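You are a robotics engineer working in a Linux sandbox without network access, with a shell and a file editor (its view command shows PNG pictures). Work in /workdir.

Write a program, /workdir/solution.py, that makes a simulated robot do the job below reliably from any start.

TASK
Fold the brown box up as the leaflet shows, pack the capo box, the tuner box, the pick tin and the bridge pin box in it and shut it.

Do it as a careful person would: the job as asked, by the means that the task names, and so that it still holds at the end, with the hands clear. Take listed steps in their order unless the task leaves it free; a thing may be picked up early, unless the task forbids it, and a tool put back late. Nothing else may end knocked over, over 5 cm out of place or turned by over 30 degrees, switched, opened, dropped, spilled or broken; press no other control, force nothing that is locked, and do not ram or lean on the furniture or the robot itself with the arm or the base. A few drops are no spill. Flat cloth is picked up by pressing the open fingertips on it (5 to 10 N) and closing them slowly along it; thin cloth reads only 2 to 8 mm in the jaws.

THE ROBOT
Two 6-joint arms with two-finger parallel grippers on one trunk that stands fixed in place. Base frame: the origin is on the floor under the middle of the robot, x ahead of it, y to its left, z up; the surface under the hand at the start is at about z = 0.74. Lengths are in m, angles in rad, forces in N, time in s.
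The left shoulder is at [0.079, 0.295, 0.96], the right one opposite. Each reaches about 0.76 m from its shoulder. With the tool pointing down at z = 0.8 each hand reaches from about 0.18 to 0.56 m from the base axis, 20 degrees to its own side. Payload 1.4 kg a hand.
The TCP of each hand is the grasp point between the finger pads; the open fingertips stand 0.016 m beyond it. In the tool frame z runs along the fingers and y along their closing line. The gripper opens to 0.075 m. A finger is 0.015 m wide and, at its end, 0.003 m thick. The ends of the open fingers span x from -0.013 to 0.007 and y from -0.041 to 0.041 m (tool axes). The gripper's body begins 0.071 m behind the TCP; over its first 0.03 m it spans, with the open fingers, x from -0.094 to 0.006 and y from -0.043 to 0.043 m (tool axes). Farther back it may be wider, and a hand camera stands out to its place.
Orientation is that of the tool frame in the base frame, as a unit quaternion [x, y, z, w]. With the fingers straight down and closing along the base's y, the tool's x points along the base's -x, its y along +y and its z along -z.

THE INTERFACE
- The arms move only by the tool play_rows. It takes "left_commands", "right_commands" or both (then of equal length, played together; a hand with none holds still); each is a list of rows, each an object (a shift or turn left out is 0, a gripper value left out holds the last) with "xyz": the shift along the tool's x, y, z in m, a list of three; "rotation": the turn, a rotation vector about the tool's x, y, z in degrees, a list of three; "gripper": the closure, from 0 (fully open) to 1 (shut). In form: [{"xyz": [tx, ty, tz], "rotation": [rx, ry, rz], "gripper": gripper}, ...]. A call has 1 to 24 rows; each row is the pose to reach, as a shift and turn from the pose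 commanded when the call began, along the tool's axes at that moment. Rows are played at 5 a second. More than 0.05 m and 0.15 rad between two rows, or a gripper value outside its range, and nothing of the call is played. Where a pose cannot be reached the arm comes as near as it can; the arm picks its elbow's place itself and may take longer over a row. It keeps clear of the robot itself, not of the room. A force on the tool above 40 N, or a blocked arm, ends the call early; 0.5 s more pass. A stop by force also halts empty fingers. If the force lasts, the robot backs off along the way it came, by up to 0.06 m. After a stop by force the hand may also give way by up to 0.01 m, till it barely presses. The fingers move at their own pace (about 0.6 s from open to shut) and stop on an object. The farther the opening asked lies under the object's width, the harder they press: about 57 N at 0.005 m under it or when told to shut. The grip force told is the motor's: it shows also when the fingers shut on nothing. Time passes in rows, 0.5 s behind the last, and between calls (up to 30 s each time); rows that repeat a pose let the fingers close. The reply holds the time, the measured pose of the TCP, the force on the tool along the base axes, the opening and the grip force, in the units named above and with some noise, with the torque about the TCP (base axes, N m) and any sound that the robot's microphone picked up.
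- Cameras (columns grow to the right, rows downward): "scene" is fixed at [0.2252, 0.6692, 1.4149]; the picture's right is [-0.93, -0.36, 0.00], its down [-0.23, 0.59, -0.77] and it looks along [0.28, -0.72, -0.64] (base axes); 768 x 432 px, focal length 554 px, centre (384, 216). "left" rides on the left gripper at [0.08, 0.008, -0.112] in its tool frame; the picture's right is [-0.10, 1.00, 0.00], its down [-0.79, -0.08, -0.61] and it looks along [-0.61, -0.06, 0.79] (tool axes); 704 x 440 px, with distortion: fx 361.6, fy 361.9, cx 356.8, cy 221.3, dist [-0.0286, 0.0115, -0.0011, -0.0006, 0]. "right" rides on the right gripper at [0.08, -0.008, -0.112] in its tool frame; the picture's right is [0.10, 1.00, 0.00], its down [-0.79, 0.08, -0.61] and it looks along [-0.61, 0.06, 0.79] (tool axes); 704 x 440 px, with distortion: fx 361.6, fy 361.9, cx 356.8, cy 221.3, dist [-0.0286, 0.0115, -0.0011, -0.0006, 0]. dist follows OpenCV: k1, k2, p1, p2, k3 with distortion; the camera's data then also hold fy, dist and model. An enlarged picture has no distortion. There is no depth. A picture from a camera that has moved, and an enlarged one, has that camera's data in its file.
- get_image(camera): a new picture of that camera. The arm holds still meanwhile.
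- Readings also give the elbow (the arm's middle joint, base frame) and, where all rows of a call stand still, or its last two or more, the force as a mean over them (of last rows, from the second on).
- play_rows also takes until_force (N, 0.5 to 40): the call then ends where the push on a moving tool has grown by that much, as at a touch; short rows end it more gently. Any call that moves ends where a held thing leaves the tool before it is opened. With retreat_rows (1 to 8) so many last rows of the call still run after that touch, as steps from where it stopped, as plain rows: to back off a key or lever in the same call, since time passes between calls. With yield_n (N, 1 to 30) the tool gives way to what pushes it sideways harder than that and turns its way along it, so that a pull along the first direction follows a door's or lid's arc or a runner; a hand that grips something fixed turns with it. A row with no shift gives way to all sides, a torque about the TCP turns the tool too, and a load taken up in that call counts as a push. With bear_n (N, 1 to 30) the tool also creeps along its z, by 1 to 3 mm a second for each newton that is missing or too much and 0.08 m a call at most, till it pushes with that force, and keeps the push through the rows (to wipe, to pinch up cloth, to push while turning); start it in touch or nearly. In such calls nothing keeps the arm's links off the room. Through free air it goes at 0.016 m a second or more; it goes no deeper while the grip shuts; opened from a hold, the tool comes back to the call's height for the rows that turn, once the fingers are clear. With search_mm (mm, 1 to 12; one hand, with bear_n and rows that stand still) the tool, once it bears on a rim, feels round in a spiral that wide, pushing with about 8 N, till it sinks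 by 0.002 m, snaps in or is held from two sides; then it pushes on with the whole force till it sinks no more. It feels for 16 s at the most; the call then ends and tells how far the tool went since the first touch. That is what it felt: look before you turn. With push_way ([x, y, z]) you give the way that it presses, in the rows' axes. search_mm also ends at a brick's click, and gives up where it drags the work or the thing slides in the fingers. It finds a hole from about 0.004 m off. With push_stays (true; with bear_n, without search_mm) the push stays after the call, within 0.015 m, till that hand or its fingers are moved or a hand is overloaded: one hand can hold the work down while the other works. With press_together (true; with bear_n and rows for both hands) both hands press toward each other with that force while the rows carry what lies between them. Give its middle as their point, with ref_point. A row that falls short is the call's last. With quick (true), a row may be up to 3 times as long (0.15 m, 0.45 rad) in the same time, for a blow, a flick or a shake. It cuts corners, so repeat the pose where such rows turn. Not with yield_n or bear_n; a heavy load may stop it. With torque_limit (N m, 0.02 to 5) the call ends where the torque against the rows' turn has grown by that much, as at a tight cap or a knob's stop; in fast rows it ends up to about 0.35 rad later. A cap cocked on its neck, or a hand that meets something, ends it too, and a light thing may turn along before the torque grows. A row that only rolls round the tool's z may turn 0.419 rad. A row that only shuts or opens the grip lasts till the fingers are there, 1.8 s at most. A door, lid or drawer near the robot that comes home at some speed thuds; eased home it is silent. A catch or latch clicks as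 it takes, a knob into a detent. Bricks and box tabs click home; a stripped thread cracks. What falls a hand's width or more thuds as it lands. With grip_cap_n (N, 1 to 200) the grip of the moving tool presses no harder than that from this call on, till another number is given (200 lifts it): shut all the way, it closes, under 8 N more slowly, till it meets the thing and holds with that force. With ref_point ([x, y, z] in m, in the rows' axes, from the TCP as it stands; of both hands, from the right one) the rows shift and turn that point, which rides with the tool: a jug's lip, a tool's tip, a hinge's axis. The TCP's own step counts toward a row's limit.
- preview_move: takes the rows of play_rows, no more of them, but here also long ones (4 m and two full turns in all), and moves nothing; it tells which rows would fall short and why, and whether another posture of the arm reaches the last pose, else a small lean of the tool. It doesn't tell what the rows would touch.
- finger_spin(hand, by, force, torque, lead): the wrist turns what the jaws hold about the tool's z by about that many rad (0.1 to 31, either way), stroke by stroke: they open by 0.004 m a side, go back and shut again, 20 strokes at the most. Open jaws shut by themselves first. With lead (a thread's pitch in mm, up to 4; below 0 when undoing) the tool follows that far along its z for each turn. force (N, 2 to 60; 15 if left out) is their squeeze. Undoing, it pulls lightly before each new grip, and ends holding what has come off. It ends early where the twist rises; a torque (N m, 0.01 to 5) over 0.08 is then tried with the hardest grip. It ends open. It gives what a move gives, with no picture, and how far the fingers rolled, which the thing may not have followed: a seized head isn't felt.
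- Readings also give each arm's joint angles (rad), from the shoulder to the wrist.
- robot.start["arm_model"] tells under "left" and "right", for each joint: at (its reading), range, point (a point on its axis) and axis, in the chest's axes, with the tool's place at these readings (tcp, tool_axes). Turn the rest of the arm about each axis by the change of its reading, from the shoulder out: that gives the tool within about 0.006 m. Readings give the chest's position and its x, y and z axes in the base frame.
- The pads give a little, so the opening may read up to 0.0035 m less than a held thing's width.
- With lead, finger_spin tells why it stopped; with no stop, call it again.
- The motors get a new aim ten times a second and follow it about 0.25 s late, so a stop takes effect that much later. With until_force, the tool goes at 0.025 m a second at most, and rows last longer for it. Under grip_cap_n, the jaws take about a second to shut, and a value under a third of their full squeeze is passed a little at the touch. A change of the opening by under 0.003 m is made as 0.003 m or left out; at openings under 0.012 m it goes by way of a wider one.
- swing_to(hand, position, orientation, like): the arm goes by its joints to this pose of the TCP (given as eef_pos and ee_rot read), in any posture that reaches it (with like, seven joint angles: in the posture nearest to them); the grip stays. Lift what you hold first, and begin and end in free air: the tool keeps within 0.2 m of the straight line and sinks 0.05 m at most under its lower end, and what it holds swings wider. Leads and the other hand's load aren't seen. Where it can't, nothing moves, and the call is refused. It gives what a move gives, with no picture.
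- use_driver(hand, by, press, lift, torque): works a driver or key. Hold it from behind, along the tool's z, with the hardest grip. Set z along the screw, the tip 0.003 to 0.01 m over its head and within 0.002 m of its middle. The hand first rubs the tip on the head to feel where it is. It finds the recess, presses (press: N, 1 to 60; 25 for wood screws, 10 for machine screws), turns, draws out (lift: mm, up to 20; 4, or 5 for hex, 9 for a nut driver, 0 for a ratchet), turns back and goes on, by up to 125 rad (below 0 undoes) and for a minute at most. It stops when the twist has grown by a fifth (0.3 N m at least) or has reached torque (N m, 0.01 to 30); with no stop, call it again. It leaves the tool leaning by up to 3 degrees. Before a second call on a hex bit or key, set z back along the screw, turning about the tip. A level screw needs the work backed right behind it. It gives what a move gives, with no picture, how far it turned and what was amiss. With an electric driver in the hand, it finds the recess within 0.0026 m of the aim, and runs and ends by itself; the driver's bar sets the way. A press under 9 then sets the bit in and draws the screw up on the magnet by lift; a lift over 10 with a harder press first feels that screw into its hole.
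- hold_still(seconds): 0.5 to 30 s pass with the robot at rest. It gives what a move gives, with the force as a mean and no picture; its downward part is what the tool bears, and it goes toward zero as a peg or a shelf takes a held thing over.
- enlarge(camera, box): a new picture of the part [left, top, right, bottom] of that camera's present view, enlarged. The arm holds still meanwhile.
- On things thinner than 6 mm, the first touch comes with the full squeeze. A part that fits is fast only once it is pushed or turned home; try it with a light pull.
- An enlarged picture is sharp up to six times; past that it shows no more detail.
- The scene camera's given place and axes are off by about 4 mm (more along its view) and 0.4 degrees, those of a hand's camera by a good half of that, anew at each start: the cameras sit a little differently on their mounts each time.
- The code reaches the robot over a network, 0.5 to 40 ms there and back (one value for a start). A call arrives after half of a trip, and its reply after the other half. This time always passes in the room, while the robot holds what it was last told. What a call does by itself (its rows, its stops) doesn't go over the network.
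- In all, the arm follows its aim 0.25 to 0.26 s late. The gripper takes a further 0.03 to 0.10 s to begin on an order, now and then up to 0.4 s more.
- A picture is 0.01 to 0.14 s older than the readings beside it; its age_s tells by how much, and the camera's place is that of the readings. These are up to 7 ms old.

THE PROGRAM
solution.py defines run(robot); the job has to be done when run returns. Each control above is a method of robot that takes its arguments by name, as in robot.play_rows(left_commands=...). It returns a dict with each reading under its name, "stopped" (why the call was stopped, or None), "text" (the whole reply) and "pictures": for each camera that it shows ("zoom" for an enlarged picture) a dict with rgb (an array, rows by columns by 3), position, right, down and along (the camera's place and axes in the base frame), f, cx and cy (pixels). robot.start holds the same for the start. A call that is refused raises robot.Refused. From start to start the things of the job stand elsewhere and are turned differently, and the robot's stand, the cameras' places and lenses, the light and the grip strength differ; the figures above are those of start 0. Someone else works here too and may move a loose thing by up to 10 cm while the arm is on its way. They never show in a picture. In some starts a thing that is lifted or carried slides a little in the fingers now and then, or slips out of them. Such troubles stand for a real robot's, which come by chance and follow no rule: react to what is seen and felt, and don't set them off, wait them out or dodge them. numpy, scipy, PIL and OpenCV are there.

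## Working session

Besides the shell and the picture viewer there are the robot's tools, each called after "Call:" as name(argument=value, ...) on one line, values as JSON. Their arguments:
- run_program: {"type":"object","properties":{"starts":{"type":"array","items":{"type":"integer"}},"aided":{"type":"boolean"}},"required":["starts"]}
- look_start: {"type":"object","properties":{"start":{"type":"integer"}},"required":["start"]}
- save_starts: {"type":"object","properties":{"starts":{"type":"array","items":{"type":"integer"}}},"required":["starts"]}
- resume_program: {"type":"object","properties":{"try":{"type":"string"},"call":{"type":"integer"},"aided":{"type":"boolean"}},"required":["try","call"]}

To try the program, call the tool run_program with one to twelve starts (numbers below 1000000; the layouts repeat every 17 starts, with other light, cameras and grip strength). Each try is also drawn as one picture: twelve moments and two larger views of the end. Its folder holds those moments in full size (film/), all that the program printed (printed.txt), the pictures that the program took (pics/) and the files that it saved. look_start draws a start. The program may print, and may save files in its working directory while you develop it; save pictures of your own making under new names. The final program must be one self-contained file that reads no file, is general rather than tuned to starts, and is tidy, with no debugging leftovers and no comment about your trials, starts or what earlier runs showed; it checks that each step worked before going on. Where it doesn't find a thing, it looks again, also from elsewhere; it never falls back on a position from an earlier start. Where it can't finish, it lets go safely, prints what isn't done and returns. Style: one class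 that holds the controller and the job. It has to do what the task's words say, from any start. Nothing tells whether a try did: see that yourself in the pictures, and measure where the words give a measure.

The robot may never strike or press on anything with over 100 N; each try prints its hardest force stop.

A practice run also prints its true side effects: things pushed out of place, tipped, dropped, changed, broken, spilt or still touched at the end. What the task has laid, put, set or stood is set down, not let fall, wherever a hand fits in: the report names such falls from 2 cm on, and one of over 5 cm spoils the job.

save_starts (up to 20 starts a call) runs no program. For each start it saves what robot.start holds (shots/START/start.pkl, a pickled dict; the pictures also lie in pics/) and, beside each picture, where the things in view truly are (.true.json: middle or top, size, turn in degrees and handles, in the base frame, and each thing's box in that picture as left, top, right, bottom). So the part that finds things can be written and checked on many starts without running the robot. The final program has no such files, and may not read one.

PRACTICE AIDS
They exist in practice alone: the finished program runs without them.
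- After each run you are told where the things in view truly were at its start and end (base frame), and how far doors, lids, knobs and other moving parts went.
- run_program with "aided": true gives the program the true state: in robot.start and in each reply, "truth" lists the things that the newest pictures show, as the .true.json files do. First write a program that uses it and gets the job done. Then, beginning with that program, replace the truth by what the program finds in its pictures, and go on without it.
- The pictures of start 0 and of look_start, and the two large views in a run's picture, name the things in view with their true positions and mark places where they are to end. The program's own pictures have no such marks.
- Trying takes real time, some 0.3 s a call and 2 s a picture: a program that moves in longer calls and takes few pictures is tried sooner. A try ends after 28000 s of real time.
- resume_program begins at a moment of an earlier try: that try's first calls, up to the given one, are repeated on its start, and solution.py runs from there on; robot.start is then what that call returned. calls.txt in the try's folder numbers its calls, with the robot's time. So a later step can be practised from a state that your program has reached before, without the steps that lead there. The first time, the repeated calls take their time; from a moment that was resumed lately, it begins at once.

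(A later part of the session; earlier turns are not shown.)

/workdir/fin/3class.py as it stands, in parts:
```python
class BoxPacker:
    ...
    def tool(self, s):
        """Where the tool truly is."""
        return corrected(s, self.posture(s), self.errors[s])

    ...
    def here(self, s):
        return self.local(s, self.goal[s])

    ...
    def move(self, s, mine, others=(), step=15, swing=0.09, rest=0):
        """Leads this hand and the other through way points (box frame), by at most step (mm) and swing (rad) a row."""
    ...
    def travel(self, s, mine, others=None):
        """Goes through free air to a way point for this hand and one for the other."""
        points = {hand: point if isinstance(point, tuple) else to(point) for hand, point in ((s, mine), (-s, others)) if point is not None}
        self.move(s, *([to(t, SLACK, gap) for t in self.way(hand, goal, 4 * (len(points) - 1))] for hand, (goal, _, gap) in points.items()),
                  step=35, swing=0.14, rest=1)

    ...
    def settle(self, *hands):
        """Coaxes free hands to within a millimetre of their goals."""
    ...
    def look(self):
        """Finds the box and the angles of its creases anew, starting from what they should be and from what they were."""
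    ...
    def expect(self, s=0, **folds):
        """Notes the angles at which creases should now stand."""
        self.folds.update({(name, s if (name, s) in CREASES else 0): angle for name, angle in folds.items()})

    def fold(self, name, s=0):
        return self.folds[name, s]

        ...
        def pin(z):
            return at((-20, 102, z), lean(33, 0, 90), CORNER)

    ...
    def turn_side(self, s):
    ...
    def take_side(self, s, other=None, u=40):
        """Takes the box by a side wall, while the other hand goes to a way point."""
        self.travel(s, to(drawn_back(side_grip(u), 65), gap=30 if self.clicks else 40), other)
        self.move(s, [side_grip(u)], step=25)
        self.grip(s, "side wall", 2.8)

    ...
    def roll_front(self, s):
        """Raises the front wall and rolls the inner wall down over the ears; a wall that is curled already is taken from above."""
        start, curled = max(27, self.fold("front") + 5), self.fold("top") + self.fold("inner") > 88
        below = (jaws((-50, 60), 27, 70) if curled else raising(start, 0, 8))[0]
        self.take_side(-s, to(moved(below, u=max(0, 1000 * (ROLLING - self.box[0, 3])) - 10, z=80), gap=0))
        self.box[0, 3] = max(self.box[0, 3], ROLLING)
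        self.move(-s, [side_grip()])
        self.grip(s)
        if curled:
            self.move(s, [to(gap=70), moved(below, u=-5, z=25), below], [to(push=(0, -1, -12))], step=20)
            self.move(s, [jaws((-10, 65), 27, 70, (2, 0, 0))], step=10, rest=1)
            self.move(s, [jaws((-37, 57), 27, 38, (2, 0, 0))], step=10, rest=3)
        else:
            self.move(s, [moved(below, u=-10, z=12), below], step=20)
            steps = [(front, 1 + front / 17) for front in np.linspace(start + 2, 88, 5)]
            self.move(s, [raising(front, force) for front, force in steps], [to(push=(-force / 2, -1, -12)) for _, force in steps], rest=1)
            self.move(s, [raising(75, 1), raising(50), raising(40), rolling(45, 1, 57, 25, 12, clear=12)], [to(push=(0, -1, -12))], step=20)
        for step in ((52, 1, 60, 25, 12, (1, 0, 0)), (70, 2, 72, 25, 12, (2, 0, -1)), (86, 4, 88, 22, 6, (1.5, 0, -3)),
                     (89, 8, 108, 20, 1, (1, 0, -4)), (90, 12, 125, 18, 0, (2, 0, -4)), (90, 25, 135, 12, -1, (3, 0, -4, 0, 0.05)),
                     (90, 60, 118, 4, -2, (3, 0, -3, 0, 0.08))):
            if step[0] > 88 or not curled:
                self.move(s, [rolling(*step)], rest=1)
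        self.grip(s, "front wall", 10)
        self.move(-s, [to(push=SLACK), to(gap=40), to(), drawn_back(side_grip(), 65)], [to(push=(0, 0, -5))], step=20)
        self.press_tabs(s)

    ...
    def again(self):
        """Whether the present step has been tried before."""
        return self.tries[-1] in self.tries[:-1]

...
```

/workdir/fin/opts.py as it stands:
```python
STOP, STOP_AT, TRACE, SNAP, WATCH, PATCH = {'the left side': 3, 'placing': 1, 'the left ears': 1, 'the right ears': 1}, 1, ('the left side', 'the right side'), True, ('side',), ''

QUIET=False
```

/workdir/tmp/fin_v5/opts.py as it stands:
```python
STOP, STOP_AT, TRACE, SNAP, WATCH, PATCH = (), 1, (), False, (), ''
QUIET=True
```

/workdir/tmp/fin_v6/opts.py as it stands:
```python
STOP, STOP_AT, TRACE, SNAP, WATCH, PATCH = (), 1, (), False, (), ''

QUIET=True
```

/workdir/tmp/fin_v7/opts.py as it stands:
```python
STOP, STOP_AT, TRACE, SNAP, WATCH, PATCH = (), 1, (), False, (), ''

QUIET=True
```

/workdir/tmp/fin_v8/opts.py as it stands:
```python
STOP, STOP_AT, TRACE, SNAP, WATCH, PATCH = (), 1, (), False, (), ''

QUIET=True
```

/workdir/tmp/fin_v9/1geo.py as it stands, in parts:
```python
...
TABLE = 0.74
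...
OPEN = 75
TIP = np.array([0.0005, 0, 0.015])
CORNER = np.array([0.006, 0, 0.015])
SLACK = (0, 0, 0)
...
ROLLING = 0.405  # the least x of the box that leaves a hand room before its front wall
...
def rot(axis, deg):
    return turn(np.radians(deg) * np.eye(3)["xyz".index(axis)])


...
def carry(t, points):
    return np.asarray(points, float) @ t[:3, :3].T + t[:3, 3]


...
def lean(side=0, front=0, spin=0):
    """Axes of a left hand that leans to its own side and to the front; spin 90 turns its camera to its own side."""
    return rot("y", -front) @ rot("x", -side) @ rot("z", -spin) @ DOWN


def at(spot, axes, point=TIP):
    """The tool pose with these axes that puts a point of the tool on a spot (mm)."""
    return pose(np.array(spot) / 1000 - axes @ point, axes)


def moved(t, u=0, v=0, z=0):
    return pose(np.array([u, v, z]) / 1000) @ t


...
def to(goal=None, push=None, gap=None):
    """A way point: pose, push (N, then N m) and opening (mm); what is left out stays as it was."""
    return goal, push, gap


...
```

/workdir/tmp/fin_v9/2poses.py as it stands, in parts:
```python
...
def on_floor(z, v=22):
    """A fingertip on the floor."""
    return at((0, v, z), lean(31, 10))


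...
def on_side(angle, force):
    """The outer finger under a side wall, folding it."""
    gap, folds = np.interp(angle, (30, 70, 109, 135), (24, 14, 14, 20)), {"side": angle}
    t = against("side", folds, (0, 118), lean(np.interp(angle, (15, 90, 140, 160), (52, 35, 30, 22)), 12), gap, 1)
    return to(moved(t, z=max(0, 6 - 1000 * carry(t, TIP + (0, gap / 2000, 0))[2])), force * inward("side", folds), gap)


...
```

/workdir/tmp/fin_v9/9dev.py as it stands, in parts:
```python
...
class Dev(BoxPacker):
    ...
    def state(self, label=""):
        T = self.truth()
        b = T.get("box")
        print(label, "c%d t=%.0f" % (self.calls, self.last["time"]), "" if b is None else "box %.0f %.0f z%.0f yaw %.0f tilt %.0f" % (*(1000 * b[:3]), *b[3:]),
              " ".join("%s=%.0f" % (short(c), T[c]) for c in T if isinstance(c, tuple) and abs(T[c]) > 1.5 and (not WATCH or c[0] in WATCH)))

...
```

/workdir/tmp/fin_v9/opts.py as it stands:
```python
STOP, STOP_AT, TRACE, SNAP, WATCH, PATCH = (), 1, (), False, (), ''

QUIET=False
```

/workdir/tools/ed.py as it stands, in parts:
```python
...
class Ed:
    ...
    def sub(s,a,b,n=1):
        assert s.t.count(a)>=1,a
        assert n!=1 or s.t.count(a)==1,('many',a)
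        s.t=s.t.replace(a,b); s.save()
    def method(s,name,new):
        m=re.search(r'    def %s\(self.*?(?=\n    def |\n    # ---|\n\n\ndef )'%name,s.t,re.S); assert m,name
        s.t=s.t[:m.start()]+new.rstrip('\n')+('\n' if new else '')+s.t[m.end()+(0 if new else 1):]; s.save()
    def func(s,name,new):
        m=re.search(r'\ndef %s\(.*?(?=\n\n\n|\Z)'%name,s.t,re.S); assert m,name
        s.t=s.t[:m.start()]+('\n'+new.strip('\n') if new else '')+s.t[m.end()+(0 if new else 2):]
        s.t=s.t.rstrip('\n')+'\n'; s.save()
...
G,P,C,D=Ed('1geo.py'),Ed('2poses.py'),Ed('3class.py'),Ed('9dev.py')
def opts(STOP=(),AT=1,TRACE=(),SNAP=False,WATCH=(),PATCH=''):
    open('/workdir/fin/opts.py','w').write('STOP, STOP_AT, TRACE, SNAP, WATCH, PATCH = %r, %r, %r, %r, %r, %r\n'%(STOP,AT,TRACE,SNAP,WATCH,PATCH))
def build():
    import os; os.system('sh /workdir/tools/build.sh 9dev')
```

Call:
resume_program(try="157_start125", call=85, aided=true)

```text
start 125: the program ran to its end; ended at 201 s after 24 calls; force stops 0; side effects: none; picture: runs/163_start125/film.png
truly, at the start (base frame, m): brown box middle [0.39, -0.003, 0.741], turned -98.0 degrees; capo box middle [0.272, 0.23, 0.749], turned 118.0 degrees; brown box inside top [0.391, -0.003, 0.743], turned -98.0 degrees; tuner box middle [0.324, -0.281, 0.749], turned 13.0 degrees; pick tin middle [0.458, 0.201, 0.748], turned 67.0 degrees; bridge pin box middle [0.443, -0.197, 0.748], turned -74.0 degrees; brown box right front ear middle [0.282, -0.098, 0.741], turned to -0.0 degrees (shut 90.0, open 0.0); brown box right side middle [0.375, -0.111, 0.741], turned to 0.0 degrees (shut 90.0, open 0.0); brown box front wall middle [0.299, 0.009, 0.741], turned to -0.0 degrees (shut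 90.0, open 0.0); brown box left front ear middle [0.311, 0.118, 0.741], turned to -0.0 degrees (shut 90.0, open 0.0); brown box wall top middle [0.273, 0.013, 0.741], turned to -0.0 degrees (shut 90.0, open 0.0); brown box inner wall middle [0.248, 0.016, 0.741], turned to 0.0 degrees (shut 90.0, open 0.0); brown box right back ear middle [0.466, -0.123, 0.741], turned to 0.0 degrees (shut 90.0, open 0.0); brown box left side middle [0.404, 0.105, 0.741], turned to 0.0 degrees (shut 90.0, open 0.0); power lead middle [0.302, -0.362, 0.743]; brown box back wall middle [0.481, -0.015, 0.741], turned to -0.0 degrees (shut 90.0, open 0.0)
truly, at the end (base frame, m): brown box middle [0.394, 0.004, 0.741], turned -97.0 degrees; capo box middle [0.272, 0.23, 0.749], turned 118.0 degrees; brown box inside top [0.396, 0.004, 0.743], turned -97.0 degrees; tuner box middle [0.324, -0.281, 0.749], turned 13.0 degrees; pick tin middle [0.458, 0.201, 0.748], turned 67.0 degrees; bridge pin box middle [0.443, -0.197, 0.748], turned -74.0 degrees; brown box right side middle [0.383, -0.083, 0.764], turned to 86.0 degrees (shut 90.0, open 0.0); brown box right front ear middle [0.293, -0.09, 0.763], turned to -39.2 degrees (shut 90.0, open 0.0); brown box left front ear middle [0.314, 0.123, 0.747], turned to 0.3 degrees (shut 90.0, open 0.0); brown box left side middle [0.407, 0.112, 0.746], turned to 12.5 degrees (shut 90.0, open 0.0); brown box right back ear middle [0.466, -0.11, 0.763], turned to -39.3 degrees (shut 90.0, open 0.0); brown box front wall middle [0.303, 0.015, 0.742], turned to 0.5 degrees (shut 90.0, open 0.0); brown box wall top middle [0.277, 0.019, 0.742], turned to -0.0 degrees (shut 90.0, open 0.0); brown box left back ear middle [0.498, 0.1, 0.746], turned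 to 0.2 degrees (shut 90.0, open 0.0); brown box inner wall middle [0.252, 0.022, 0.742], turned to -0.0 degrees (shut 90.0, open 0.0); power plug middle [0.41, -0.341, 0.746], turned -90.0 degrees
truly, parts that move: brown box right front ear turns from 90 (shut) to 0 (open) degrees: -0 at the start, -39.3 to -0 on the way, -39.2 at the end; brown box right side turns from 90 (shut) to 0 (open) degrees: 0 at the start, 0 to 91.6 on the way, 86 at the end; brown box front wall turns from 90 (shut) to 0 (open) degrees: -0 at the start, -0 to 0.6 on the way, 0.5 at the end; brown box left front ear turns from 90 (shut) to 0 (open) degrees: -0 at the start, -0 to 0.3 on the way, 0.3 at the end; brown box wall top turns from 90 (shut) to 0 (open) degrees: -0 at the start, -0 to -0 on the way, -0 at the end; brown box inner wall turns from 90 (shut) to 0 (open) degrees: 0 at the start, 0 to 0 on the way, -0 at the end; brown box right back ear turns from 90 (shut) to 0 (open) degrees: 0 at the start, -39.3 to 0 on the way, -39.3 at the end; brown box left side turns from 90 (shut) to 0 (open) degrees: 0 at the start, 0 to 12.6 on the way, 12.5 at the end
state 161_start125/state_85_160.80.pkl
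  look[85] t=164 box 387 -6 -9 off -4 -5 -2 Lside=11 Rside=94(92) Rfear=-39 Rbear=-40 551/559
== the left side +1
  travel:793 c89 t=168 box 391 -1 z741 yaw -7 tilt 0 Rside=92 Lside=12
         l tip [-18. 101.  75.] err [-3.  1.  1.] gap 75.0 | r tip [15. 90. 84.] err [-2.  2.  0.] gap 39.9
  take_side:1076 c90 t=170 box 391 -1 z741 yaw -7 tilt 0 Rside=92 Lside=12
         l tip [-18. 101.  75.] err [-3.  0.  1.] gap 75.0 | r tip [34. 91. 21.] err [-6.  4. -2.] gap 39.9
  tip_blank:1008 c93 t=173 box 389 -4 z751 yaw -8 tilt 4 Rside=60 Lside=12
         l tip [-17. 101.  75.] err [-3.  0.  1.] gap 75.0 | r tip [38. 99. 37.] err [-2.  3. -6.] gap 2.1
  turn_side:1037 c95 t=176 box 391 -6 z750 yaw -8 tilt 5 Lside=13 Rside=59
         l tip [ -3. 115.  19.] err [-1.  7. -1.] gap 24.1 | r tip [ 39. 101.  37.] err [-1.  4. -6.] gap 2.1
  turn_side:1039 c98 t=184 box 394 4 z741 yaw -7 tilt 0 Lside=12 Rside=86
         l tip [ -1. 110.  20.] err [1. 2. 0.] gap 23.9 | r tip [-6. 23. -1.] err [-6.  1. -5.] gap 0.0
  turn_side:1049 c101 t=190 box 394 4 z741 yaw -7 tilt 0 Rside=86 Lside=12
         l tip [-25.  40.   5.] err [-24.  -8. -15.] gap 19.7 | r tip [-6. 24. -0.] err [-6.  2. -4.] gap 0.0
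  turn_side:1053 c103 t=194 box 394 4 z741 yaw -7 tilt 0 Rside=86 Lside=12
         l tip [ 1. 99. 66.] err [ 2. -2. -1.] gap 14.3 | r tip [-6. 24. -1.] err [-6.  2. -5.] gap 0.0
  turn_side:1054 c105 t=197 box 394 4 z741 yaw -7 tilt 0 Rside=86 Lside=12
         l tip [-3. 99. 93.] err [-2. -1. -4.] gap 14.3 | r tip [ 4. 37. 76.] err [ 4. -3.  1.] gap 0.0
  look[106] t=201 box 391 -1 -8 off -3 -5 -1 Lside=12 Rside=88 Rfear=-40 Rbear=-39 561/566
stop before the left side
end c109 t=201 box 394 4 z741 yaw -7 tilt 0 Rside=86 Lside=12
TRIES {'the left side': 3} troubles ()
```

```bash
cd /workdir; cat > /tmp/o.py <<'E'
import sys; sys.path.insert(0,'/workdir/tools')
from ed import *
P.func("on_blank_edge",'''def on_edge(crease, tilt=0, out=0, up=0):
    """A pad on the edge of the flat side wall, which is tipped up about the crease at that v."""
    v, z = (130 - crease + out) * rot("z", tilt)[:2, 0]
    return at((-20, crease + v, z + up), lean(6 - tilt / 4, 3 + 0.4 * tilt), CORNER + (0, OPEN / 2000, 0))


def on_far_side(z):
    """A fingertip on the flat side wall."""
    return at((-20, 102, z), lean(33, 0, 90), CORNER)
''')
C.method("tip_blank",'''    def lift_edge(self, s, crease, pin, gap, lift):
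        """Creases the card: the other hand pins it down beyond the crease, and this one lifts its edge with a pad."""
        def tipping(tilt):
            return to(on_edge(crease, tilt), rot("x", tilt) @ (0, -np.interp(tilt, (0, 15), (4.5, 9)), np.interp(tilt, (0, 20), (0, lift))))
        self.travel(s, to(on_edge(crease, 0, 8, 70), gap=OPEN), to(pin(70), gap=gap))
        self.move(s, [on_edge(crease, 0, 7, 15)], [pin(15)], rest=1)
        self.settle(1, -1)
        self.move(s, [on_edge(crease, 0, 4), to(push=(0, 0, -4))], [pin(3), to(push=(0, 0, -22))], step=6)
        self.move(s, [to(on_edge(crease), (0, -4.5, -4))], step=2, rest=1)
        self.move(s, [tipping(tilt) for tilt in (0.5, 2, 5, *range(9, 46, 4), 39, 33, 27, 21)])
        self.move(s, [to(on_edge(crease, 19), SLACK), on_edge(crease, 19, 25)])
''')
C.method("turn_side",'''    def turn_side(self, s):
        """To get under the wall, the blank is tipped up about its far side; where that is creased already, the wall itself is lifted."""
        def under(v, z):
            return at((0, v, z), lean(52, 12), TIP + (0, 0.013, 0))
        hold, start, far = [on_floor(4), to(push=(0, 0, -20))], self.fold("side", s), self.fold("side", -s)
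        if max(start, far) < 8:
            self.lift_edge(s, -86.5, on_far_side, OPEN, 1.8)
            self.expect(-s, side=18)
            self.move(s, [to(under(150, 50), gap=24), under(140, 12), under(116, 10)], swing=0.14)
            self.move(-s, [to(push=SLACK), to(), on_far_side(53), to(on_floor(56), gap=0), *hold])
        else:
            if start < (20 if self.again() else 8):
                self.lift_edge(s, 86.5, on_floor, 0, 4)
                self.move(s, [on_edge(86.5, 19, 25, 40)], [to(push=SLACK), on_floor(50)])
            self.travel(s, to(under(150, 80), gap=24), to(on_floor(80), gap=0))
            low = 4.5 + min(15, max(0, start - 15) / 4)
            self.move(s, [under(137, 16), under(137, low + 2)], [on_floor(13), *hold], step=20)
            self.move(s, [under(137, low)])
            self.settle(s)
            self.move(s, [to(under(v, low), (0, 0, -1)) for v in (134, 121)], step=5, rest=1)
            self.move(s, [to(under(116, low + 8), (0, -2, 0))], step=5)
        angles = (*np.arange(max(34, start), 95, 8), 98, 109, 120, 131, 142, 150, 157)
        self.move(s, [on_side(angle, np.interp(angle, (90, 130, 142, 157), (5, 7, 11, 23))) for angle in angles], rest=2)
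        for force in (27, 30):
            if carry(self.tool(s), TIP)[2] > TABLE + 0.0145:
                self.move(s, [on_side(157, force)], rest=2)
        self.move(s, [on_side(angle, max(0, angle - 90) / 10) for angle in (130, 115, 100, 88)] + [moved(on_side(85, 0)[0], v=15, z=30)])
        self.move(s, [moved(self.here(s), z=30)], [to(push=SLACK), on_floor(75, 40)], step=25)
        self.expect(s, side=88, **{ear: -30 for ear in ("fear", "bear") if self.fold(ear, s) < 30})
''')
opts(STOP={"the left side":3,"placing":1,"the left ears":1,"the right ears":1},TRACE=("the left side","the right side"),SNAP=False,WATCH=("side",))
open('/workdir/fin/opts.py','a').write("\nQUIET=False\n")
build()
E
python3 /tmp/o.py; grep -n "on_blank_edge\|tip_blank" fin/*.py
```

```text
(no output)
```

Call:
resume_program(try="157_start125", call=85, aided=true)

```text
start 125: the program ran to its end; ended at 221 s after 34 calls; force stops 0; side effects: none; picture: runs/164_start125/film.png
truly, at the start (base frame, m): brown box middle [0.39, -0.003, 0.741], turned -98.0 degrees; capo box middle [0.272, 0.23, 0.749], turned 118.0 degrees; brown box inside top [0.391, -0.003, 0.743], turned -98.0 degrees; tuner box middle [0.324, -0.281, 0.749], turned 13.0 degrees; pick tin middle [0.458, 0.201, 0.748], turned 67.0 degrees; bridge pin box middle [0.443, -0.197, 0.748], turned -74.0 degrees; brown box right front ear middle [0.282, -0.098, 0.741], turned to -0.0 degrees (shut 90.0, open 0.0); brown box right side middle [0.375, -0.111, 0.741], turned to 0.0 degrees (shut 90.0, open 0.0); brown box front wall middle [0.299, 0.009, 0.741], turned to -0.0 degrees (shut 90.0, open 0.0); brown box left front ear middle [0.311, 0.118, 0.741], turned to -0.0 degrees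 (shut 90.0, open 0.0); brown box wall top middle [0.273, 0.013, 0.741], turned to -0.0 degrees (shut 90.0, open 0.0); brown box inner wall middle [0.248, 0.016, 0.741], turned to 0.0 degrees (shut 90.0, open 0.0); brown box right back ear middle [0.466, -0.123, 0.741], turned to 0.0 degrees (shut 90.0, open 0.0); brown box left side middle [0.404, 0.105, 0.741], turned to 0.0 degrees (shut 90.0, open 0.0); power lead middle [0.302, -0.362, 0.743]; brown box back wall middle [0.481, -0.015, 0.741], turned to -0.0 degrees (shut 90.0, open 0.0)
truly, at the end (base frame, m): brown box middle [0.39, -0.002, 0.741], turned -97.0 degrees; capo box middle [0.272, 0.23, 0.749], turned 118.0 degrees; brown box inside top [0.392, -0.002, 0.743], turned -97.0 degrees; tuner box middle [0.324, -0.281, 0.749], turned 13.0 degrees; pick tin middle [0.458, 0.201, 0.748], turned 67.0 degrees; bridge pin box middle [0.443, -0.197, 0.748], turned -74.0 degrees; brown box left front ear middle [0.318, 0.115, 0.763], turned to -42.5 degrees (shut 90.0, open 0.0); brown box right side middle [0.379, -0.087, 0.764], turned to 91.5 degrees (shut 90.0, open 0.0); brown box right front ear middle [0.29, -0.093, 0.764], turned to -39.2 degrees (shut 90.0, open 0.0); brown box left side middle [0.402, 0.085, 0.764], turned to 87.5 degrees (shut 90.0, open 0.0); brown box right back ear middle [0.462, -0.114, 0.764], turned to -39.3 degrees (shut 90.0, open 0.0); brown box left back ear middle [0.488, 0.091, 0.763], turned to -42.5 degrees (shut 90.0, open 0.0); brown box front wall middle [0.299, 0.01, 0.742], turned to 0.2 degrees (shut 90.0, open 0.0); brown box wall top middle [0.274, 0.014, 0.742], turned to -0.0 degrees (shut 90.0, open 0.0); brown box inner wall middle [0.249, 0.017, 0.742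], turned to -0.0 degrees (shut 90.0, open 0.0); power plug middle [0.41, -0.341, 0.746], turned -90.0 degrees
truly, parts that move: brown box right front ear turns from 90 (shut) to 0 (open) degrees: -0 at the start, -39.3 to -0 on the way, -39.2 at the end; brown box right side turns from 90 (shut) to 0 (open) degrees: 0 at the start, 0 to 91.6 on the way, 91.5 at the end; brown box front wall turns from 90 (shut) to 0 (open) degrees: -0 at the start, -0 to 0.6 on the way, 0.2 at the end; brown box left front ear turns from 90 (shut) to 0 (open) degrees: -0 at the start, -78.9 to 0.3 on the way, -42.5 at the end; brown box wall top turns from 90 (shut) to 0 (open) degrees: -0 at the start, -0 to -0 on the way, -0 at the end; brown box inner wall turns from 90 (shut) to 0 (open) degrees: 0 at the start, 0 to 0 on the way, -0 at the end; brown box right back ear turns from 90 (shut) to 0 (open) degrees: 0 at the start, -39.3 to 0 on the way, -39.3 at the end; brown box left side turns from 90 (shut) to 0 (open) degrees: 0 at the start, 0 to 161 on the way, 87.5 at the end
err [  6. -38.  10.] gap 75.0 | r tip [-5. 25. -1.] err [-5.  3. -4.] gap 0.0
  lift_edge:1013 c99 t=185 box 391 -1 z741 yaw -7 tilt 0 Lside=43 Rside=92
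         l tip [-15. 110.  25.] err [-0. -4.  1.] gap 75.0 | r tip [-5. 25. -1.] err [-5.  3. -4.] gap 0.0
  turn_side:1037 c100 t=188 box 391 -1 z741 yaw -7 tilt 0 Lside=43 Rside=92
         l tip [-17. 112.  60.] err [-2. -1. -4.] gap 75.0 | r tip [ 2. 21. 48.] err [ 2. -1. -2.] gap 0.0
  travel:798 c101 t=191 box 391 -1 z741 yaw -7 tilt 0 Rside=92 Lside=43
         l tip [ -1. 143.  91.] err [1. 1. 1.] gap 24.4 | r tip [-0. 23. 76.] err [-0.  1. -4.] gap 0.0
  turn_side:1040 c102 t=194 box 391 -1 z741 yaw -7 tilt 0 Lside=43 Rside=92
         l tip [ -2. 131.  17.] err [1. 2. 0.] gap 24.4 | r tip [-6. 28. -1.] err [-6.  6. -5.] gap 0.0
  turn_side:1041 c103 t=195 box 391 -1 z741 yaw -7 tilt 0 Lside=43 Rside=92
         l tip [ -2. 130.  16.] err [0. 1. 1.] gap 24.4 | r tip [-6. 28. -1.] err [-6.  6. -5.] gap 0.0
  turn_side:1043 c109 t=200 box 391 -1 z741 yaw -7 tilt 0 Lside=48 Rside=92
         l tip [ -4. 118.  10.] err [-2.  5. -4.] gap 24.4 | r tip [-6. 28. -0.] err [-6.  6. -4.] gap 0.0
  turn_side:1044 c110 t=201 box 391 -1 z741 yaw -7 tilt 0 Lside=64 Rside=92
         l tip [ -5. 110.  17.] err [-3.  2. -5.] gap 24.1 | r tip [-6. 28. -1.] err [-6.  6. -5.] gap 0.0
  turn_side:1046 c112 t=208 box 391 -2 z741 yaw -7 tilt 0 Lside=160 Rside=92
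         l tip [-2. 39. 17.] err [-2. -9. -3.] gap 19.3 | r tip [-6. 28. -1.] err [-6.  6. -5.] gap 0.0
  turn_side:1049 c113 t=209 box 390 -2 z741 yaw -7 tilt 0 Lside=161 Rside=92
         l tip [-3. 39. 17.] err [-2. -9. -3.] gap 19.3 | r tip [-6. 28. -1.] err [-6.  6. -5.] gap 0.0
  turn_side:1049 c114 t=210 box 390 -2 z741 yaw -7 tilt 0 Lside=161 Rside=92
         l tip [-3. 39. 17.] err [-2. -9. -3.] gap 19.3 | r tip [-7. 28. -1.] err [-7.  6. -5.] gap 0.0
  turn_side:1050 c115 t=215 box 390 -2 z741 yaw -7 tilt 0 Rside=92 Lside=88
         l tip [  0. 100.  66.] err [ 1. -0. -2.] gap 14.5 | r tip [-7. 28. -1.] err [-7.  6. -5.] gap 0.0
  turn_side:1051 c116 t=218 box 390 -2 z741 yaw -7 tilt 0 Rside=92 Lside=88
         l tip [-4. 99. 94.] err [-3. -1. -4.] gap 14.5 | r tip [ 4. 37. 76.] err [ 4. -3.  1.] gap 0.0
  look[116] t=221 box 387 -6 -9 off -3 -4 -2 Lside=91(88) Rside=94(92) Lfear=-42 Rfear=-38 Lbear=-43 Rbear=-40 614/616
stop before placing the box
end c119 t=221 box 390 -2 z741 yaw -7 tilt 0 Rside=92 Lside=88
TRIES {'the left side': 2} troubles ()
```

```bash
cd /workdir; cat > /tmp/o.py <<'E'
import sys; sys.path.insert(0,'/workdir/tools')
from ed import *
opts(WATCH=("side",),PATCH='''
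packer.look()
for s in (1,-1):
    packer.lift_edge(s, 86.5, on_floor, 0, 4)
    packer.state("lifted %d" % s)
    packer.move(s, [on_edge(86.5, 19, 25, 40)], [to(push=SLACK), on_floor(50)])
    packer.worked=["side"]; packer.look()
raise SystemExit("stop")
''')
open('/workdir/fin/opts.py','a').write("\nQUIET=False\n")
build()
E
python3 /tmp/o.py; head -6 runs/157_start128/log.txt | cut -c1-120;  head -6 runs/157_start130/log.txt | cut -c1-120
```

```text
== the calibration 
calibrated t=78 cpu 9.1 box [424.2 -23.9  18.5]
   left [ 0.4 -1.2  0.7 -0.4  1.  -3.8] [ 0.6 -0.1 -0. ] [-0.08 -0.03  0.04] [-0.2 -5.2 -0.7]
   right [-0.3 -1.9  0.5  1.6  1.4 -2.5] [-2.2  1.  -0.1] [0.08 0.34 0.18] [ 1.8  5.3 -5.7]
  look[46] t=81 box 424 -24 19 off -5 -2 -0  473/489
== the right side -1
== the calibration 
calibrated t=77 cpu 8.3 box [364.8 -45.3  11. ]
   left [-1.5 -1.4  0.5  0.2 -0.2 -0.8] [-3.3  0.7  0.7] [-0.17 -0.15  0.17] [-5.  -1.6 -2.4]
   right [ 1.6 -1.5  0.1 -2.5  2.3  1.5] [1.5 0.  0.4] [-0.01  0.33  0.04] [-7.2  1.6 -2.2]
  look[46] t=80 box 364 -46 11 off -2 5 1  479/482
== the right side -1
```

Call:
resume_program(try="157_start125", call=46, aided=true)

```text
start 125: the program ran to its end; ended at 133 s after 33 calls; force stops 0; side effects: none; picture: runs/165_start125/film.png
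truly, at the start (base frame, m): brown box middle [0.39, -0.003, 0.741], turned -98.0 degrees; capo box middle [0.272, 0.23, 0.749], turned 118.0 degrees; brown box inside top [0.391, -0.003, 0.743], turned -98.0 degrees; tuner box middle [0.324, -0.281, 0.749], turned 13.0 degrees; pick tin middle [0.458, 0.201, 0.748], turned 67.0 degrees; bridge pin box middle [0.443, -0.197, 0.748], turned -74.0 degrees; brown box right front ear middle [0.282, -0.098, 0.741], turned to -0.0 degrees (shut 90.0, open 0.0); brown box right side middle [0.375, -0.111, 0.741], turned to 0.0 degrees (shut 90.0, open 0.0); brown box front wall middle [0.299, 0.009, 0.741], turned to -0.0 degrees (shut 90.0, open 0.0); brown box left front ear middle [0.311, 0.118, 0.741], turned to -0.0 degrees (shut 90.0, open 0.0); brown box wall top middle [0.273, 0.013, 0.741], turned to -0.0 degrees (shut 90.0, open 0.0); brown box inner wall middle [0.248, 0.016, 0.741], turned to 0.0 degrees (shut 90.0, open 0.0); brown box right back ear middle [0.466, -0.123, 0.741], turned to 0.0 degrees (shut 90.0, open 0.0); brown box left side middle [0.404, 0.105, 0.741], turned to 0.0 degrees (shut 90.0, open 0.0); power lead middle [0.302, -0.362, 0.743]; brown box back wall middle [0.481, -0.015, 0.741], turned to -0.0 degrees (shut 90.0, open 0.0)
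truly, at the end (base frame, m): brown box middle [0.39, -0.003, 0.741], turned -98.0 degrees; capo box middle [0.272, 0.23, 0.749], turned 118.0 degrees; brown box inside top [0.391, -0.003, 0.743], turned -98.0 degrees; tuner box middle [0.324, -0.281, 0.749], turned 13.0 degrees; pick tin middle [0.458, 0.201, 0.748], turned 67.0 degrees; bridge pin box middle [0.443, -0.197, 0.748], turned -74.0 degrees; brown box right side middle [0.375, -0.111, 0.745], turned to 10.0 degrees (shut 90.0, open 0.0); brown box left front ear middle [0.311, 0.117, 0.747], turned to 0.0 degrees (shut 90.0, open 0.0); brown box left side middle [0.404, 0.105, 0.747], turned to 14.2 degrees (shut 90.0, open 0.0); brown box right front ear middle [0.282, -0.098, 0.745], turned to 0.0 degrees (shut 90.0, open 0.0); brown box right back ear middle [0.466, -0.122, 0.745], turned to 0.1 degrees (shut 90.0, open 0.0); brown box front wall middle [0.299, 0.009, 0.742], turned to 0.0 degrees (shut 90.0, open 0.0); brown box left back ear middle [0.494, 0.092, 0.747], turned to 0.1 degrees (shut 90.0, open 0.0); brown box wall top middle [0.273, 0.013, 0.742], turned to -0.0 degrees (shut 90.0, open 0.0); brown box inner wall middle [0.248, 0.016, 0.742], turned to -0.0 degrees (shut 90.0, open 0.0); power plug middle [0.41, -0.341, 0.746], turned -90.0 degrees
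truly, parts that move: brown box right front ear turns from 90 (shut) to 0 (open) degrees: -0 at the start, -0 to -0 on the way, 0 at the end; brown box right side turns from 90 (shut) to 0 (open) degrees: 0 at the start, 0 to 23 on the way, 10 at the end; brown box front wall turns from 90 (shut) to 0 (open) degrees: -0 at the start, -0 to -0 on the way, 0 at the end; brown box left front ear turns from 90 (shut) to 0 (open) degrees: -0 at the start, -0 to -0 on the way, 0 at the end; brown box wall top turns from 90 (shut) to 0 (open) degrees: -0 at the start, -0 to -0 on the way, -0 at the end; brown box inner wall turns from 90 (shut) to 0 (open) degrees: 0 at the start, 0 to 0 on the way, -0 at the end; brown box right back ear turns from 90 (shut) to 0 (open) degrees: 0 at the start, 0 to 0.1 on the way, 0.1 at the end; brown box left side turns from 90 (shut) to 0 (open) degrees: 0 at the start, 0 to 26.6 on the way, 14.2 at the end
state 157_start125/state_46_76.60.pkl
  look[46] t=79 box 387 -8 -9 off -3 -5 -1  480/487
lifted 1 c60 t=99 box 390 -3 z741 yaw -8 tilt 0 Lside=14
  look[61] t=106 box 387 -8 -9 off -3 -5 -1 Lside=15 481/489
lifted -1 c75 t=126 box 390 -3 z741 yaw -8 tilt 0 Rside=10 Lside=14
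  look[76] t=133 box 387 -7 -9 off -3 -4 -1 Lside=14 Rside=10 484/493
stop
end c79 t=133 box 390 -3 z741 yaw -8 tilt 0 Rside=10 Lside=14
TRIES {} troubles ()
```

```bash
cd /workdir; cat > /tmp/o.py <<'E'
import sys; sys.path.insert(0,'/workdir/tools')
from ed import *
C.sub("""        self.take_side(-s, to(moved(below, u=max(0, 1000 * (ROLLING - self.box[0, 3])) - 10, z=80), gap=0))
        self.box[0, 3] = max(self.box[0, 3], ROLLING)
""","""        ahead = max(0, ROLLING + 0.007 * self.again() - self.box[0, 3])
        self.take_side(-s, to(moved(below, u=1000 * ahead - 10, z=80), gap=0))
        self.box[0, 3] += ahead
""")
opts()
open('/workdir/fin/opts.py','a').write("\nQUIET=True\n")
build()
E
python3 /tmp/o.py
```

```text
(no output)
```

Call:
run_program(starts=[131,132,133,134,135,137,138,139,140,141,142,143], aided=true)

```text
start 131: the program ran to its end; ended at 702 s after 430 calls; force stops 0; side effects: none; picture: runs/166_start131/film.png
truly, at the start (base frame, m): brown box middle [0.356, -0.105, 0.741], turned -104.0 degrees; capo box middle [0.281, 0.127, 0.749], turned 48.0 degrees; brown box inside top [0.357, -0.106, 0.743], turned -104.0 degrees; tuner box middle [0.546, -0.325, 0.749], turned -154.0 degrees; pick tin middle [0.37, 0.141, 0.748], turned 20.0 degrees; bridge pin box middle [0.361, -0.372, 0.748], turned -145.0 degrees; brown box left front ear middle [0.292, 0.024, 0.741], turned to -0.0 degrees (shut 90.0, open 0.0); brown box right back ear middle [0.417, -0.234, 0.741], turned to 0.0 degrees (shut 90.0, open 0.0); brown box right side middle [0.328, -0.211, 0.741], turned to 0.0 degrees (shut 90.0, open 0.0); brown box wall top middle [0.242, -0.076, 0.741], turned to -0.0 degrees (shut 90.0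, open 0.0); brown box front wall middle [0.267, -0.082, 0.741], turned to -0.0 degrees (shut 90.0, open 0.0); brown box left side middle [0.383, 0.0, 0.741], turned to 0.0 degrees (shut 90.0, open 0.0); brown box inner wall middle [0.217, -0.07, 0.741], turned to 0.0 degrees (shut 90.0, open 0.0); brown box right lid wing middle [0.506, -0.246, 0.741], turned to 0.0 degrees (shut 90.0, open 0.0); brown box back wall middle [0.445, -0.128, 0.741], turned to -0.0 degrees (shut 90.0, open 0.0); brown box right front ear middle [0.237, -0.187, 0.741], turned to -0.0 degrees (shut 90.0, open 0.0)
truly, at the end (base frame, m): brown box middle [0.4, -0.044, 0.741], turned -92.0 degrees; brown box right lid wing middle [0.402, -0.127, 0.768], turned to 87.6 degrees (shut 90.0, open 0.0); brown box right side middle [0.397, -0.131, 0.764], turned to 89.6 degrees (shut 90.0, open 0.0); brown box left lid wing middle [0.408, 0.038, 0.768], turned to 88.4 degrees (shut 90.0, open 0.0); brown box left side middle [0.404, 0.043, 0.764], turned to 89.8 degrees (shut 90.0, open 0.0); brown box right front ear middle [0.332, -0.099, 0.764], turned to 89.6 degrees (shut 90.0, open 0.0); brown box left front ear middle [0.337, 0.017, 0.764], turned to 89.6 degrees (shut 90.0, open 0.0); brown box wall top middle [0.334, -0.041, 0.787], turned to 83.9 degrees (shut 90.0, open 0.0); brown box lid middle [0.407, -0.044, 0.784], turned to 94.5 degrees (shut 90.0, open 0.0); brown box inner wall middle [0.338, -0.041, 0.765], turned to 95.1 degrees (shut 90.0, open 0.0); brown box lid flap middle [0.342, -0.042, 0.764], turned to 85.1 degrees (shut 90.0, open 0.0); brown box front wall middle [0.331, -0.041, 0.764], turned to 89.4 degrees (shut 90.0, open 0.0); brown box back wall middle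 [0.47, -0.047, 0.764], turned to 87.3 degrees (shut 90.0, open 0.0); fret brush middle [0.492, 0.267, 0.76], turned -6.0 degrees; graphite bottle middle [0.562, 0.247, 0.769], turned -90.0 degrees; power plug middle [0.41, -0.441, 0.746], turned -90.0 degrees
truly, parts that move: brown box left front ear turns from 90 (shut) to 0 (open) degrees: -0 at the start, -78 to 163.7 on the way, 89.6 at the end; brown box right back ear turns from 90 (shut) to 0 (open) degrees: 0 at the start, -77.4 to 168.7 on the way, 89.4 at the end; brown box right side turns from 90 (shut) to 0 (open) degrees: 0 at the start, 0 to 160.5 on the way, 89.6 at the end; brown box wall top turns from 90 (shut) to 0 (open) degrees: -0 at the start, -0.8 to 85.6 on the way, 83.9 at the end; brown box front wall turns from 90 (shut) to 0 (open) degrees: -0 at the start, -4.7 to 90.7 on the way, 89.4 at the end; brown box left side turns from 90 (shut) to 0 (open) degrees: 0 at the start, 0 to 160.7 on the way, 89.8 at the end; brown box inner wall turns from 90 (shut) to 0 (open) degrees: 0 at the start, -0.9 to 133.1 on the way, 95.1 at the end; brown box right lid wing turns from 90 (shut) to 0 (open) degrees: 0 at the start, -0.3 to 163 on the way, 87.6 at the end
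The box is folded, packed and shut.
end c430 t=702 box 400 -44 z741 yaw -2 tilt 0 Rwing=88 Rside=90 Lwing=88 Lside=90 Rfear=90 Lfear=90 top=84 lid=94 Lbear=89 inner=95 back=88
TRIES {} troubles ()

start 132: the program ran to its end; ended at 702 s after 426 calls; force stops 0; side effects: none; picture: runs/166_start132/film.png
truly, at the start (base frame, m): brown box middle [0.42, -0.017, 0.741], turned -93.0 degrees; capo box middle [0.454, 0.197, 0.749], turned -116.0 degrees; brown box inside top [0.422, -0.018, 0.743], turned -93.0 degrees; tuner box middle [0.366, -0.22, 0.749], turned -70.0 degrees; pick tin middle [0.272, 0.279, 0.748], turned -90.0 degrees; bridge pin box middle [0.573, -0.241, 0.748], turned 158.0 degrees; brown box left front ear middle [0.332, 0.097, 0.741], turned to -0.0 degrees (shut 90.0, open 0.0); brown box left side middle [0.426, 0.092, 0.741], turned to 0.0 degrees (shut 90.0, open 0.0); brown box wall top middle [0.303, -0.011, 0.741], turned to -0.0 degrees (shut 90.0, open 0.0); brown box inner wall middle [0.277, -0.009, 0.741], turned to 0.0 degrees (shut 90.0, open 0.0); brown box front wall middle [0.329, -0.012, 0.741], turned to -0.0 degrees (shut 90.0, open 0.0); brown box right front ear middle [0.32, -0.121, 0.741], turned to -0.0 degrees (shut 90.0, open 0.0); brown box right side middle [0.414, -0.126, 0.741], turned to 0.0 degrees (shut 90.0, open 0.0); brown box left back ear middle [0.517, 0.086, 0.741], turned to 0.0 degrees (shut 90.0, open 0.0); brown box back wall middle [0.512, -0.023, 0.741], turned to -0.0 degrees (shut 90.0, open 0.0); power lead middle [0.303, -0.362, 0.743]
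truly, at the end (base frame, m): brown box middle [0.385, -0.017, 0.741], turned -91.0 degrees; brown box right lid wing middle [0.387, -0.1, 0.769], turned to 87.5 degrees (shut 90.0, open 0.0); brown box right side middle [0.383, -0.104, 0.764], turned to 89.4 degrees (shut 90.0, open 0.0); brown box left lid wing middle [0.391, 0.065, 0.769], turned to 90.4 degrees (shut 90.0, open 0.0); brown box left side middle [0.387, 0.07, 0.764], turned to 89.2 degrees (shut 90.0, open 0.0); brown box right front ear middle [0.318, -0.073, 0.764], turned to 89.6 degrees (shut 90.0, open 0.0); brown box left front ear middle [0.32, 0.043, 0.764], turned to 89.6 degrees (shut 90.0, open 0.0); brown box wall top middle [0.319, -0.015, 0.787], turned to 83.6 degrees (shut 90.0, open 0.0); brown box lid middle [0.392, -0.017, 0.786], turned to 93.0 degrees (shut 90.0, open 0.0); brown box lid flap middle [0.327, -0.015, 0.768], turned to 86.5 degrees (shut 90.0, open 0.0); brown box inner wall middle [0.323, -0.015, 0.765], turned to 95.4 degrees (shut 90.0, open 0.0); brown box front wall middle [0.316, -0.015, 0.764], turned to 89.4 degrees (shut 90.0, open 0.0); brown box back wall middle [0.455, -0.019, 0.764], turned to 87.2 degrees (shut 90.0, open 0.0); power plug middle [0.41, -0.341, 0.746], turned -90.0 degrees; power lead middle [0.303, -0.362, 0.743]; power plug middle [0.41, -0.383, 0.746], turned -90.0 degrees
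truly, parts that move: brown box left front ear turns from 90 (shut) to 0 (open) degrees: -0 at the start, -77.2 to 161.7 on the way, 89.6 at the end; brown box left side turns from 90 (shut) to 0 (open) degrees: 0 at the start, 0 to 160.5 on the way, 89.2 at the end; brown box wall top turns from 90 (shut) to 0 (open) degrees: -0 at the start, -0.9 to 85.4 on the way, 83.6 at the end; brown box inner wall turns from 90 (shut) to 0 (open) degrees: 0 at the start, -1 to 127.7 on the way, 95.4 at the end; brown box front wall turns from 90 (shut) to 0 (open) degrees: -0 at the start, -3.7 to 90.7 on the way, 89.4 at the end; brown box right front ear turns from 90 (shut) to 0 (open) degrees: -0 at the start, -77 to 160.4 on the way, 89.6 at the end; brown box right side turns from 90 (shut) to 0 (open) degrees: 0 at the start, 0 to 160.4 on the way, 89.4 at the end; brown box left back ear turns from 90 (shut) to 0 (open) degrees: 0 at the start, -77.2 to 170.6 on the way, 89.4 at the end
The box is folded, packed and shut.
end c426 t=702 box 385 -17 z741 yaw -1 tilt 0 Rwing=88 Rside=89 Lwing=90 Lside=89 Rfear=90 Lfear=90 top=84 lid=93 Rbear=89 Lbear=89 back=88
TRIES {} troubles ()

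start 133: the program ran to its end; ended at 713 s after 436 calls; force stops 0; side effects: none; picture: runs/166_start133/film.png
truly, at the start (base frame, m): brown box middle [0.381, -0.081, 0.741], turned -95.0 degrees; capo box middle [0.286, 0.107, 0.749], turned 12.0 degrees; brown box inside top [0.382, -0.081, 0.743], turned -95.0 degrees; tuner box middle [0.384, -0.309, 0.749], turned -147.0 degrees; pick tin middle [0.459, 0.148, 0.748], turned 17.0 degrees; bridge pin box middle [0.586, -0.276, 0.748], turned 151.0 degrees; care case middle [0.337, 0.467, 0.756], turned -90.0 degrees; patch lead middle [0.302, -0.5, 0.743]; power lead middle [0.302, -0.412, 0.743]; power lead middle [0.302, -0.588, 0.743]; wax pot middle [0.487, 0.407, 0.765], turned -90.0 degrees; patch plug middle [0.42, -0.479, 0.747], turned -90.0 degrees; patch plug middle [0.42, -0.521, 0.747], turned -90.0 degrees; power plug middle [0.41, -0.433, 0.746], turned -90.0 degrees; power plug middle [0.41, -0.567, 0.746], turned -90.0 degrees; power plug middle [0.41, -0.391, 0.746], turned -90.0 degrees
truly, at the end (base frame, m): brown box middle [0.392, -0.028, 0.741], turned -90.0 degrees; capo box middle [0.363, 0.002, 0.752], turned -90.0 degrees; brown box right lid wing middle [0.397, -0.111, 0.772], turned to 88.7 degrees (shut 90.0, open 0.0); brown box right side middle [0.392, -0.115, 0.764], turned to 89.3 degrees (shut 90.0, open 0.0); brown box left lid wing middle [0.396, 0.054, 0.772], turned to 89.4 degrees (shut 90.0, open 0.0); brown box left side middle [0.392, 0.059, 0.764], turned to 89.0 degrees (shut 90.0, open 0.0); brown box right front ear middle [0.327, -0.087, 0.764], turned to 89.6 degrees (shut 90.0, open 0.0); brown box left front ear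 middle [0.326, 0.03, 0.765], turned to 89.6 degrees (shut 90.0, open 0.0); brown box wall top middle [0.326, -0.028, 0.787], turned to 82.4 degrees (shut 90.0, open 0.0); brown box lid middle [0.4, -0.028, 0.788], turned to 91.3 degrees (shut 90.0, open 0.0); brown box lid flap middle [0.335, -0.028, 0.772], turned to 87.9 degrees (shut 90.0, open 0.0); brown box inner wall middle [0.33, -0.028, 0.765], turned to 96.6 degrees (shut 90.0, open 0.0); brown box front wall middle [0.323, -0.028, 0.764], turned to 89.4 degrees (shut 90.0, open 0.0); brown box back wall middle [0.463, -0.028, 0.764], turned to 87.0 degrees (shut 90.0, open 0.0); power plug middle [0.41, -0.391, 0.746], turned -90.0 degrees; fret brush middle [0.492, 0.317, 0.76], turned -6.0 degrees
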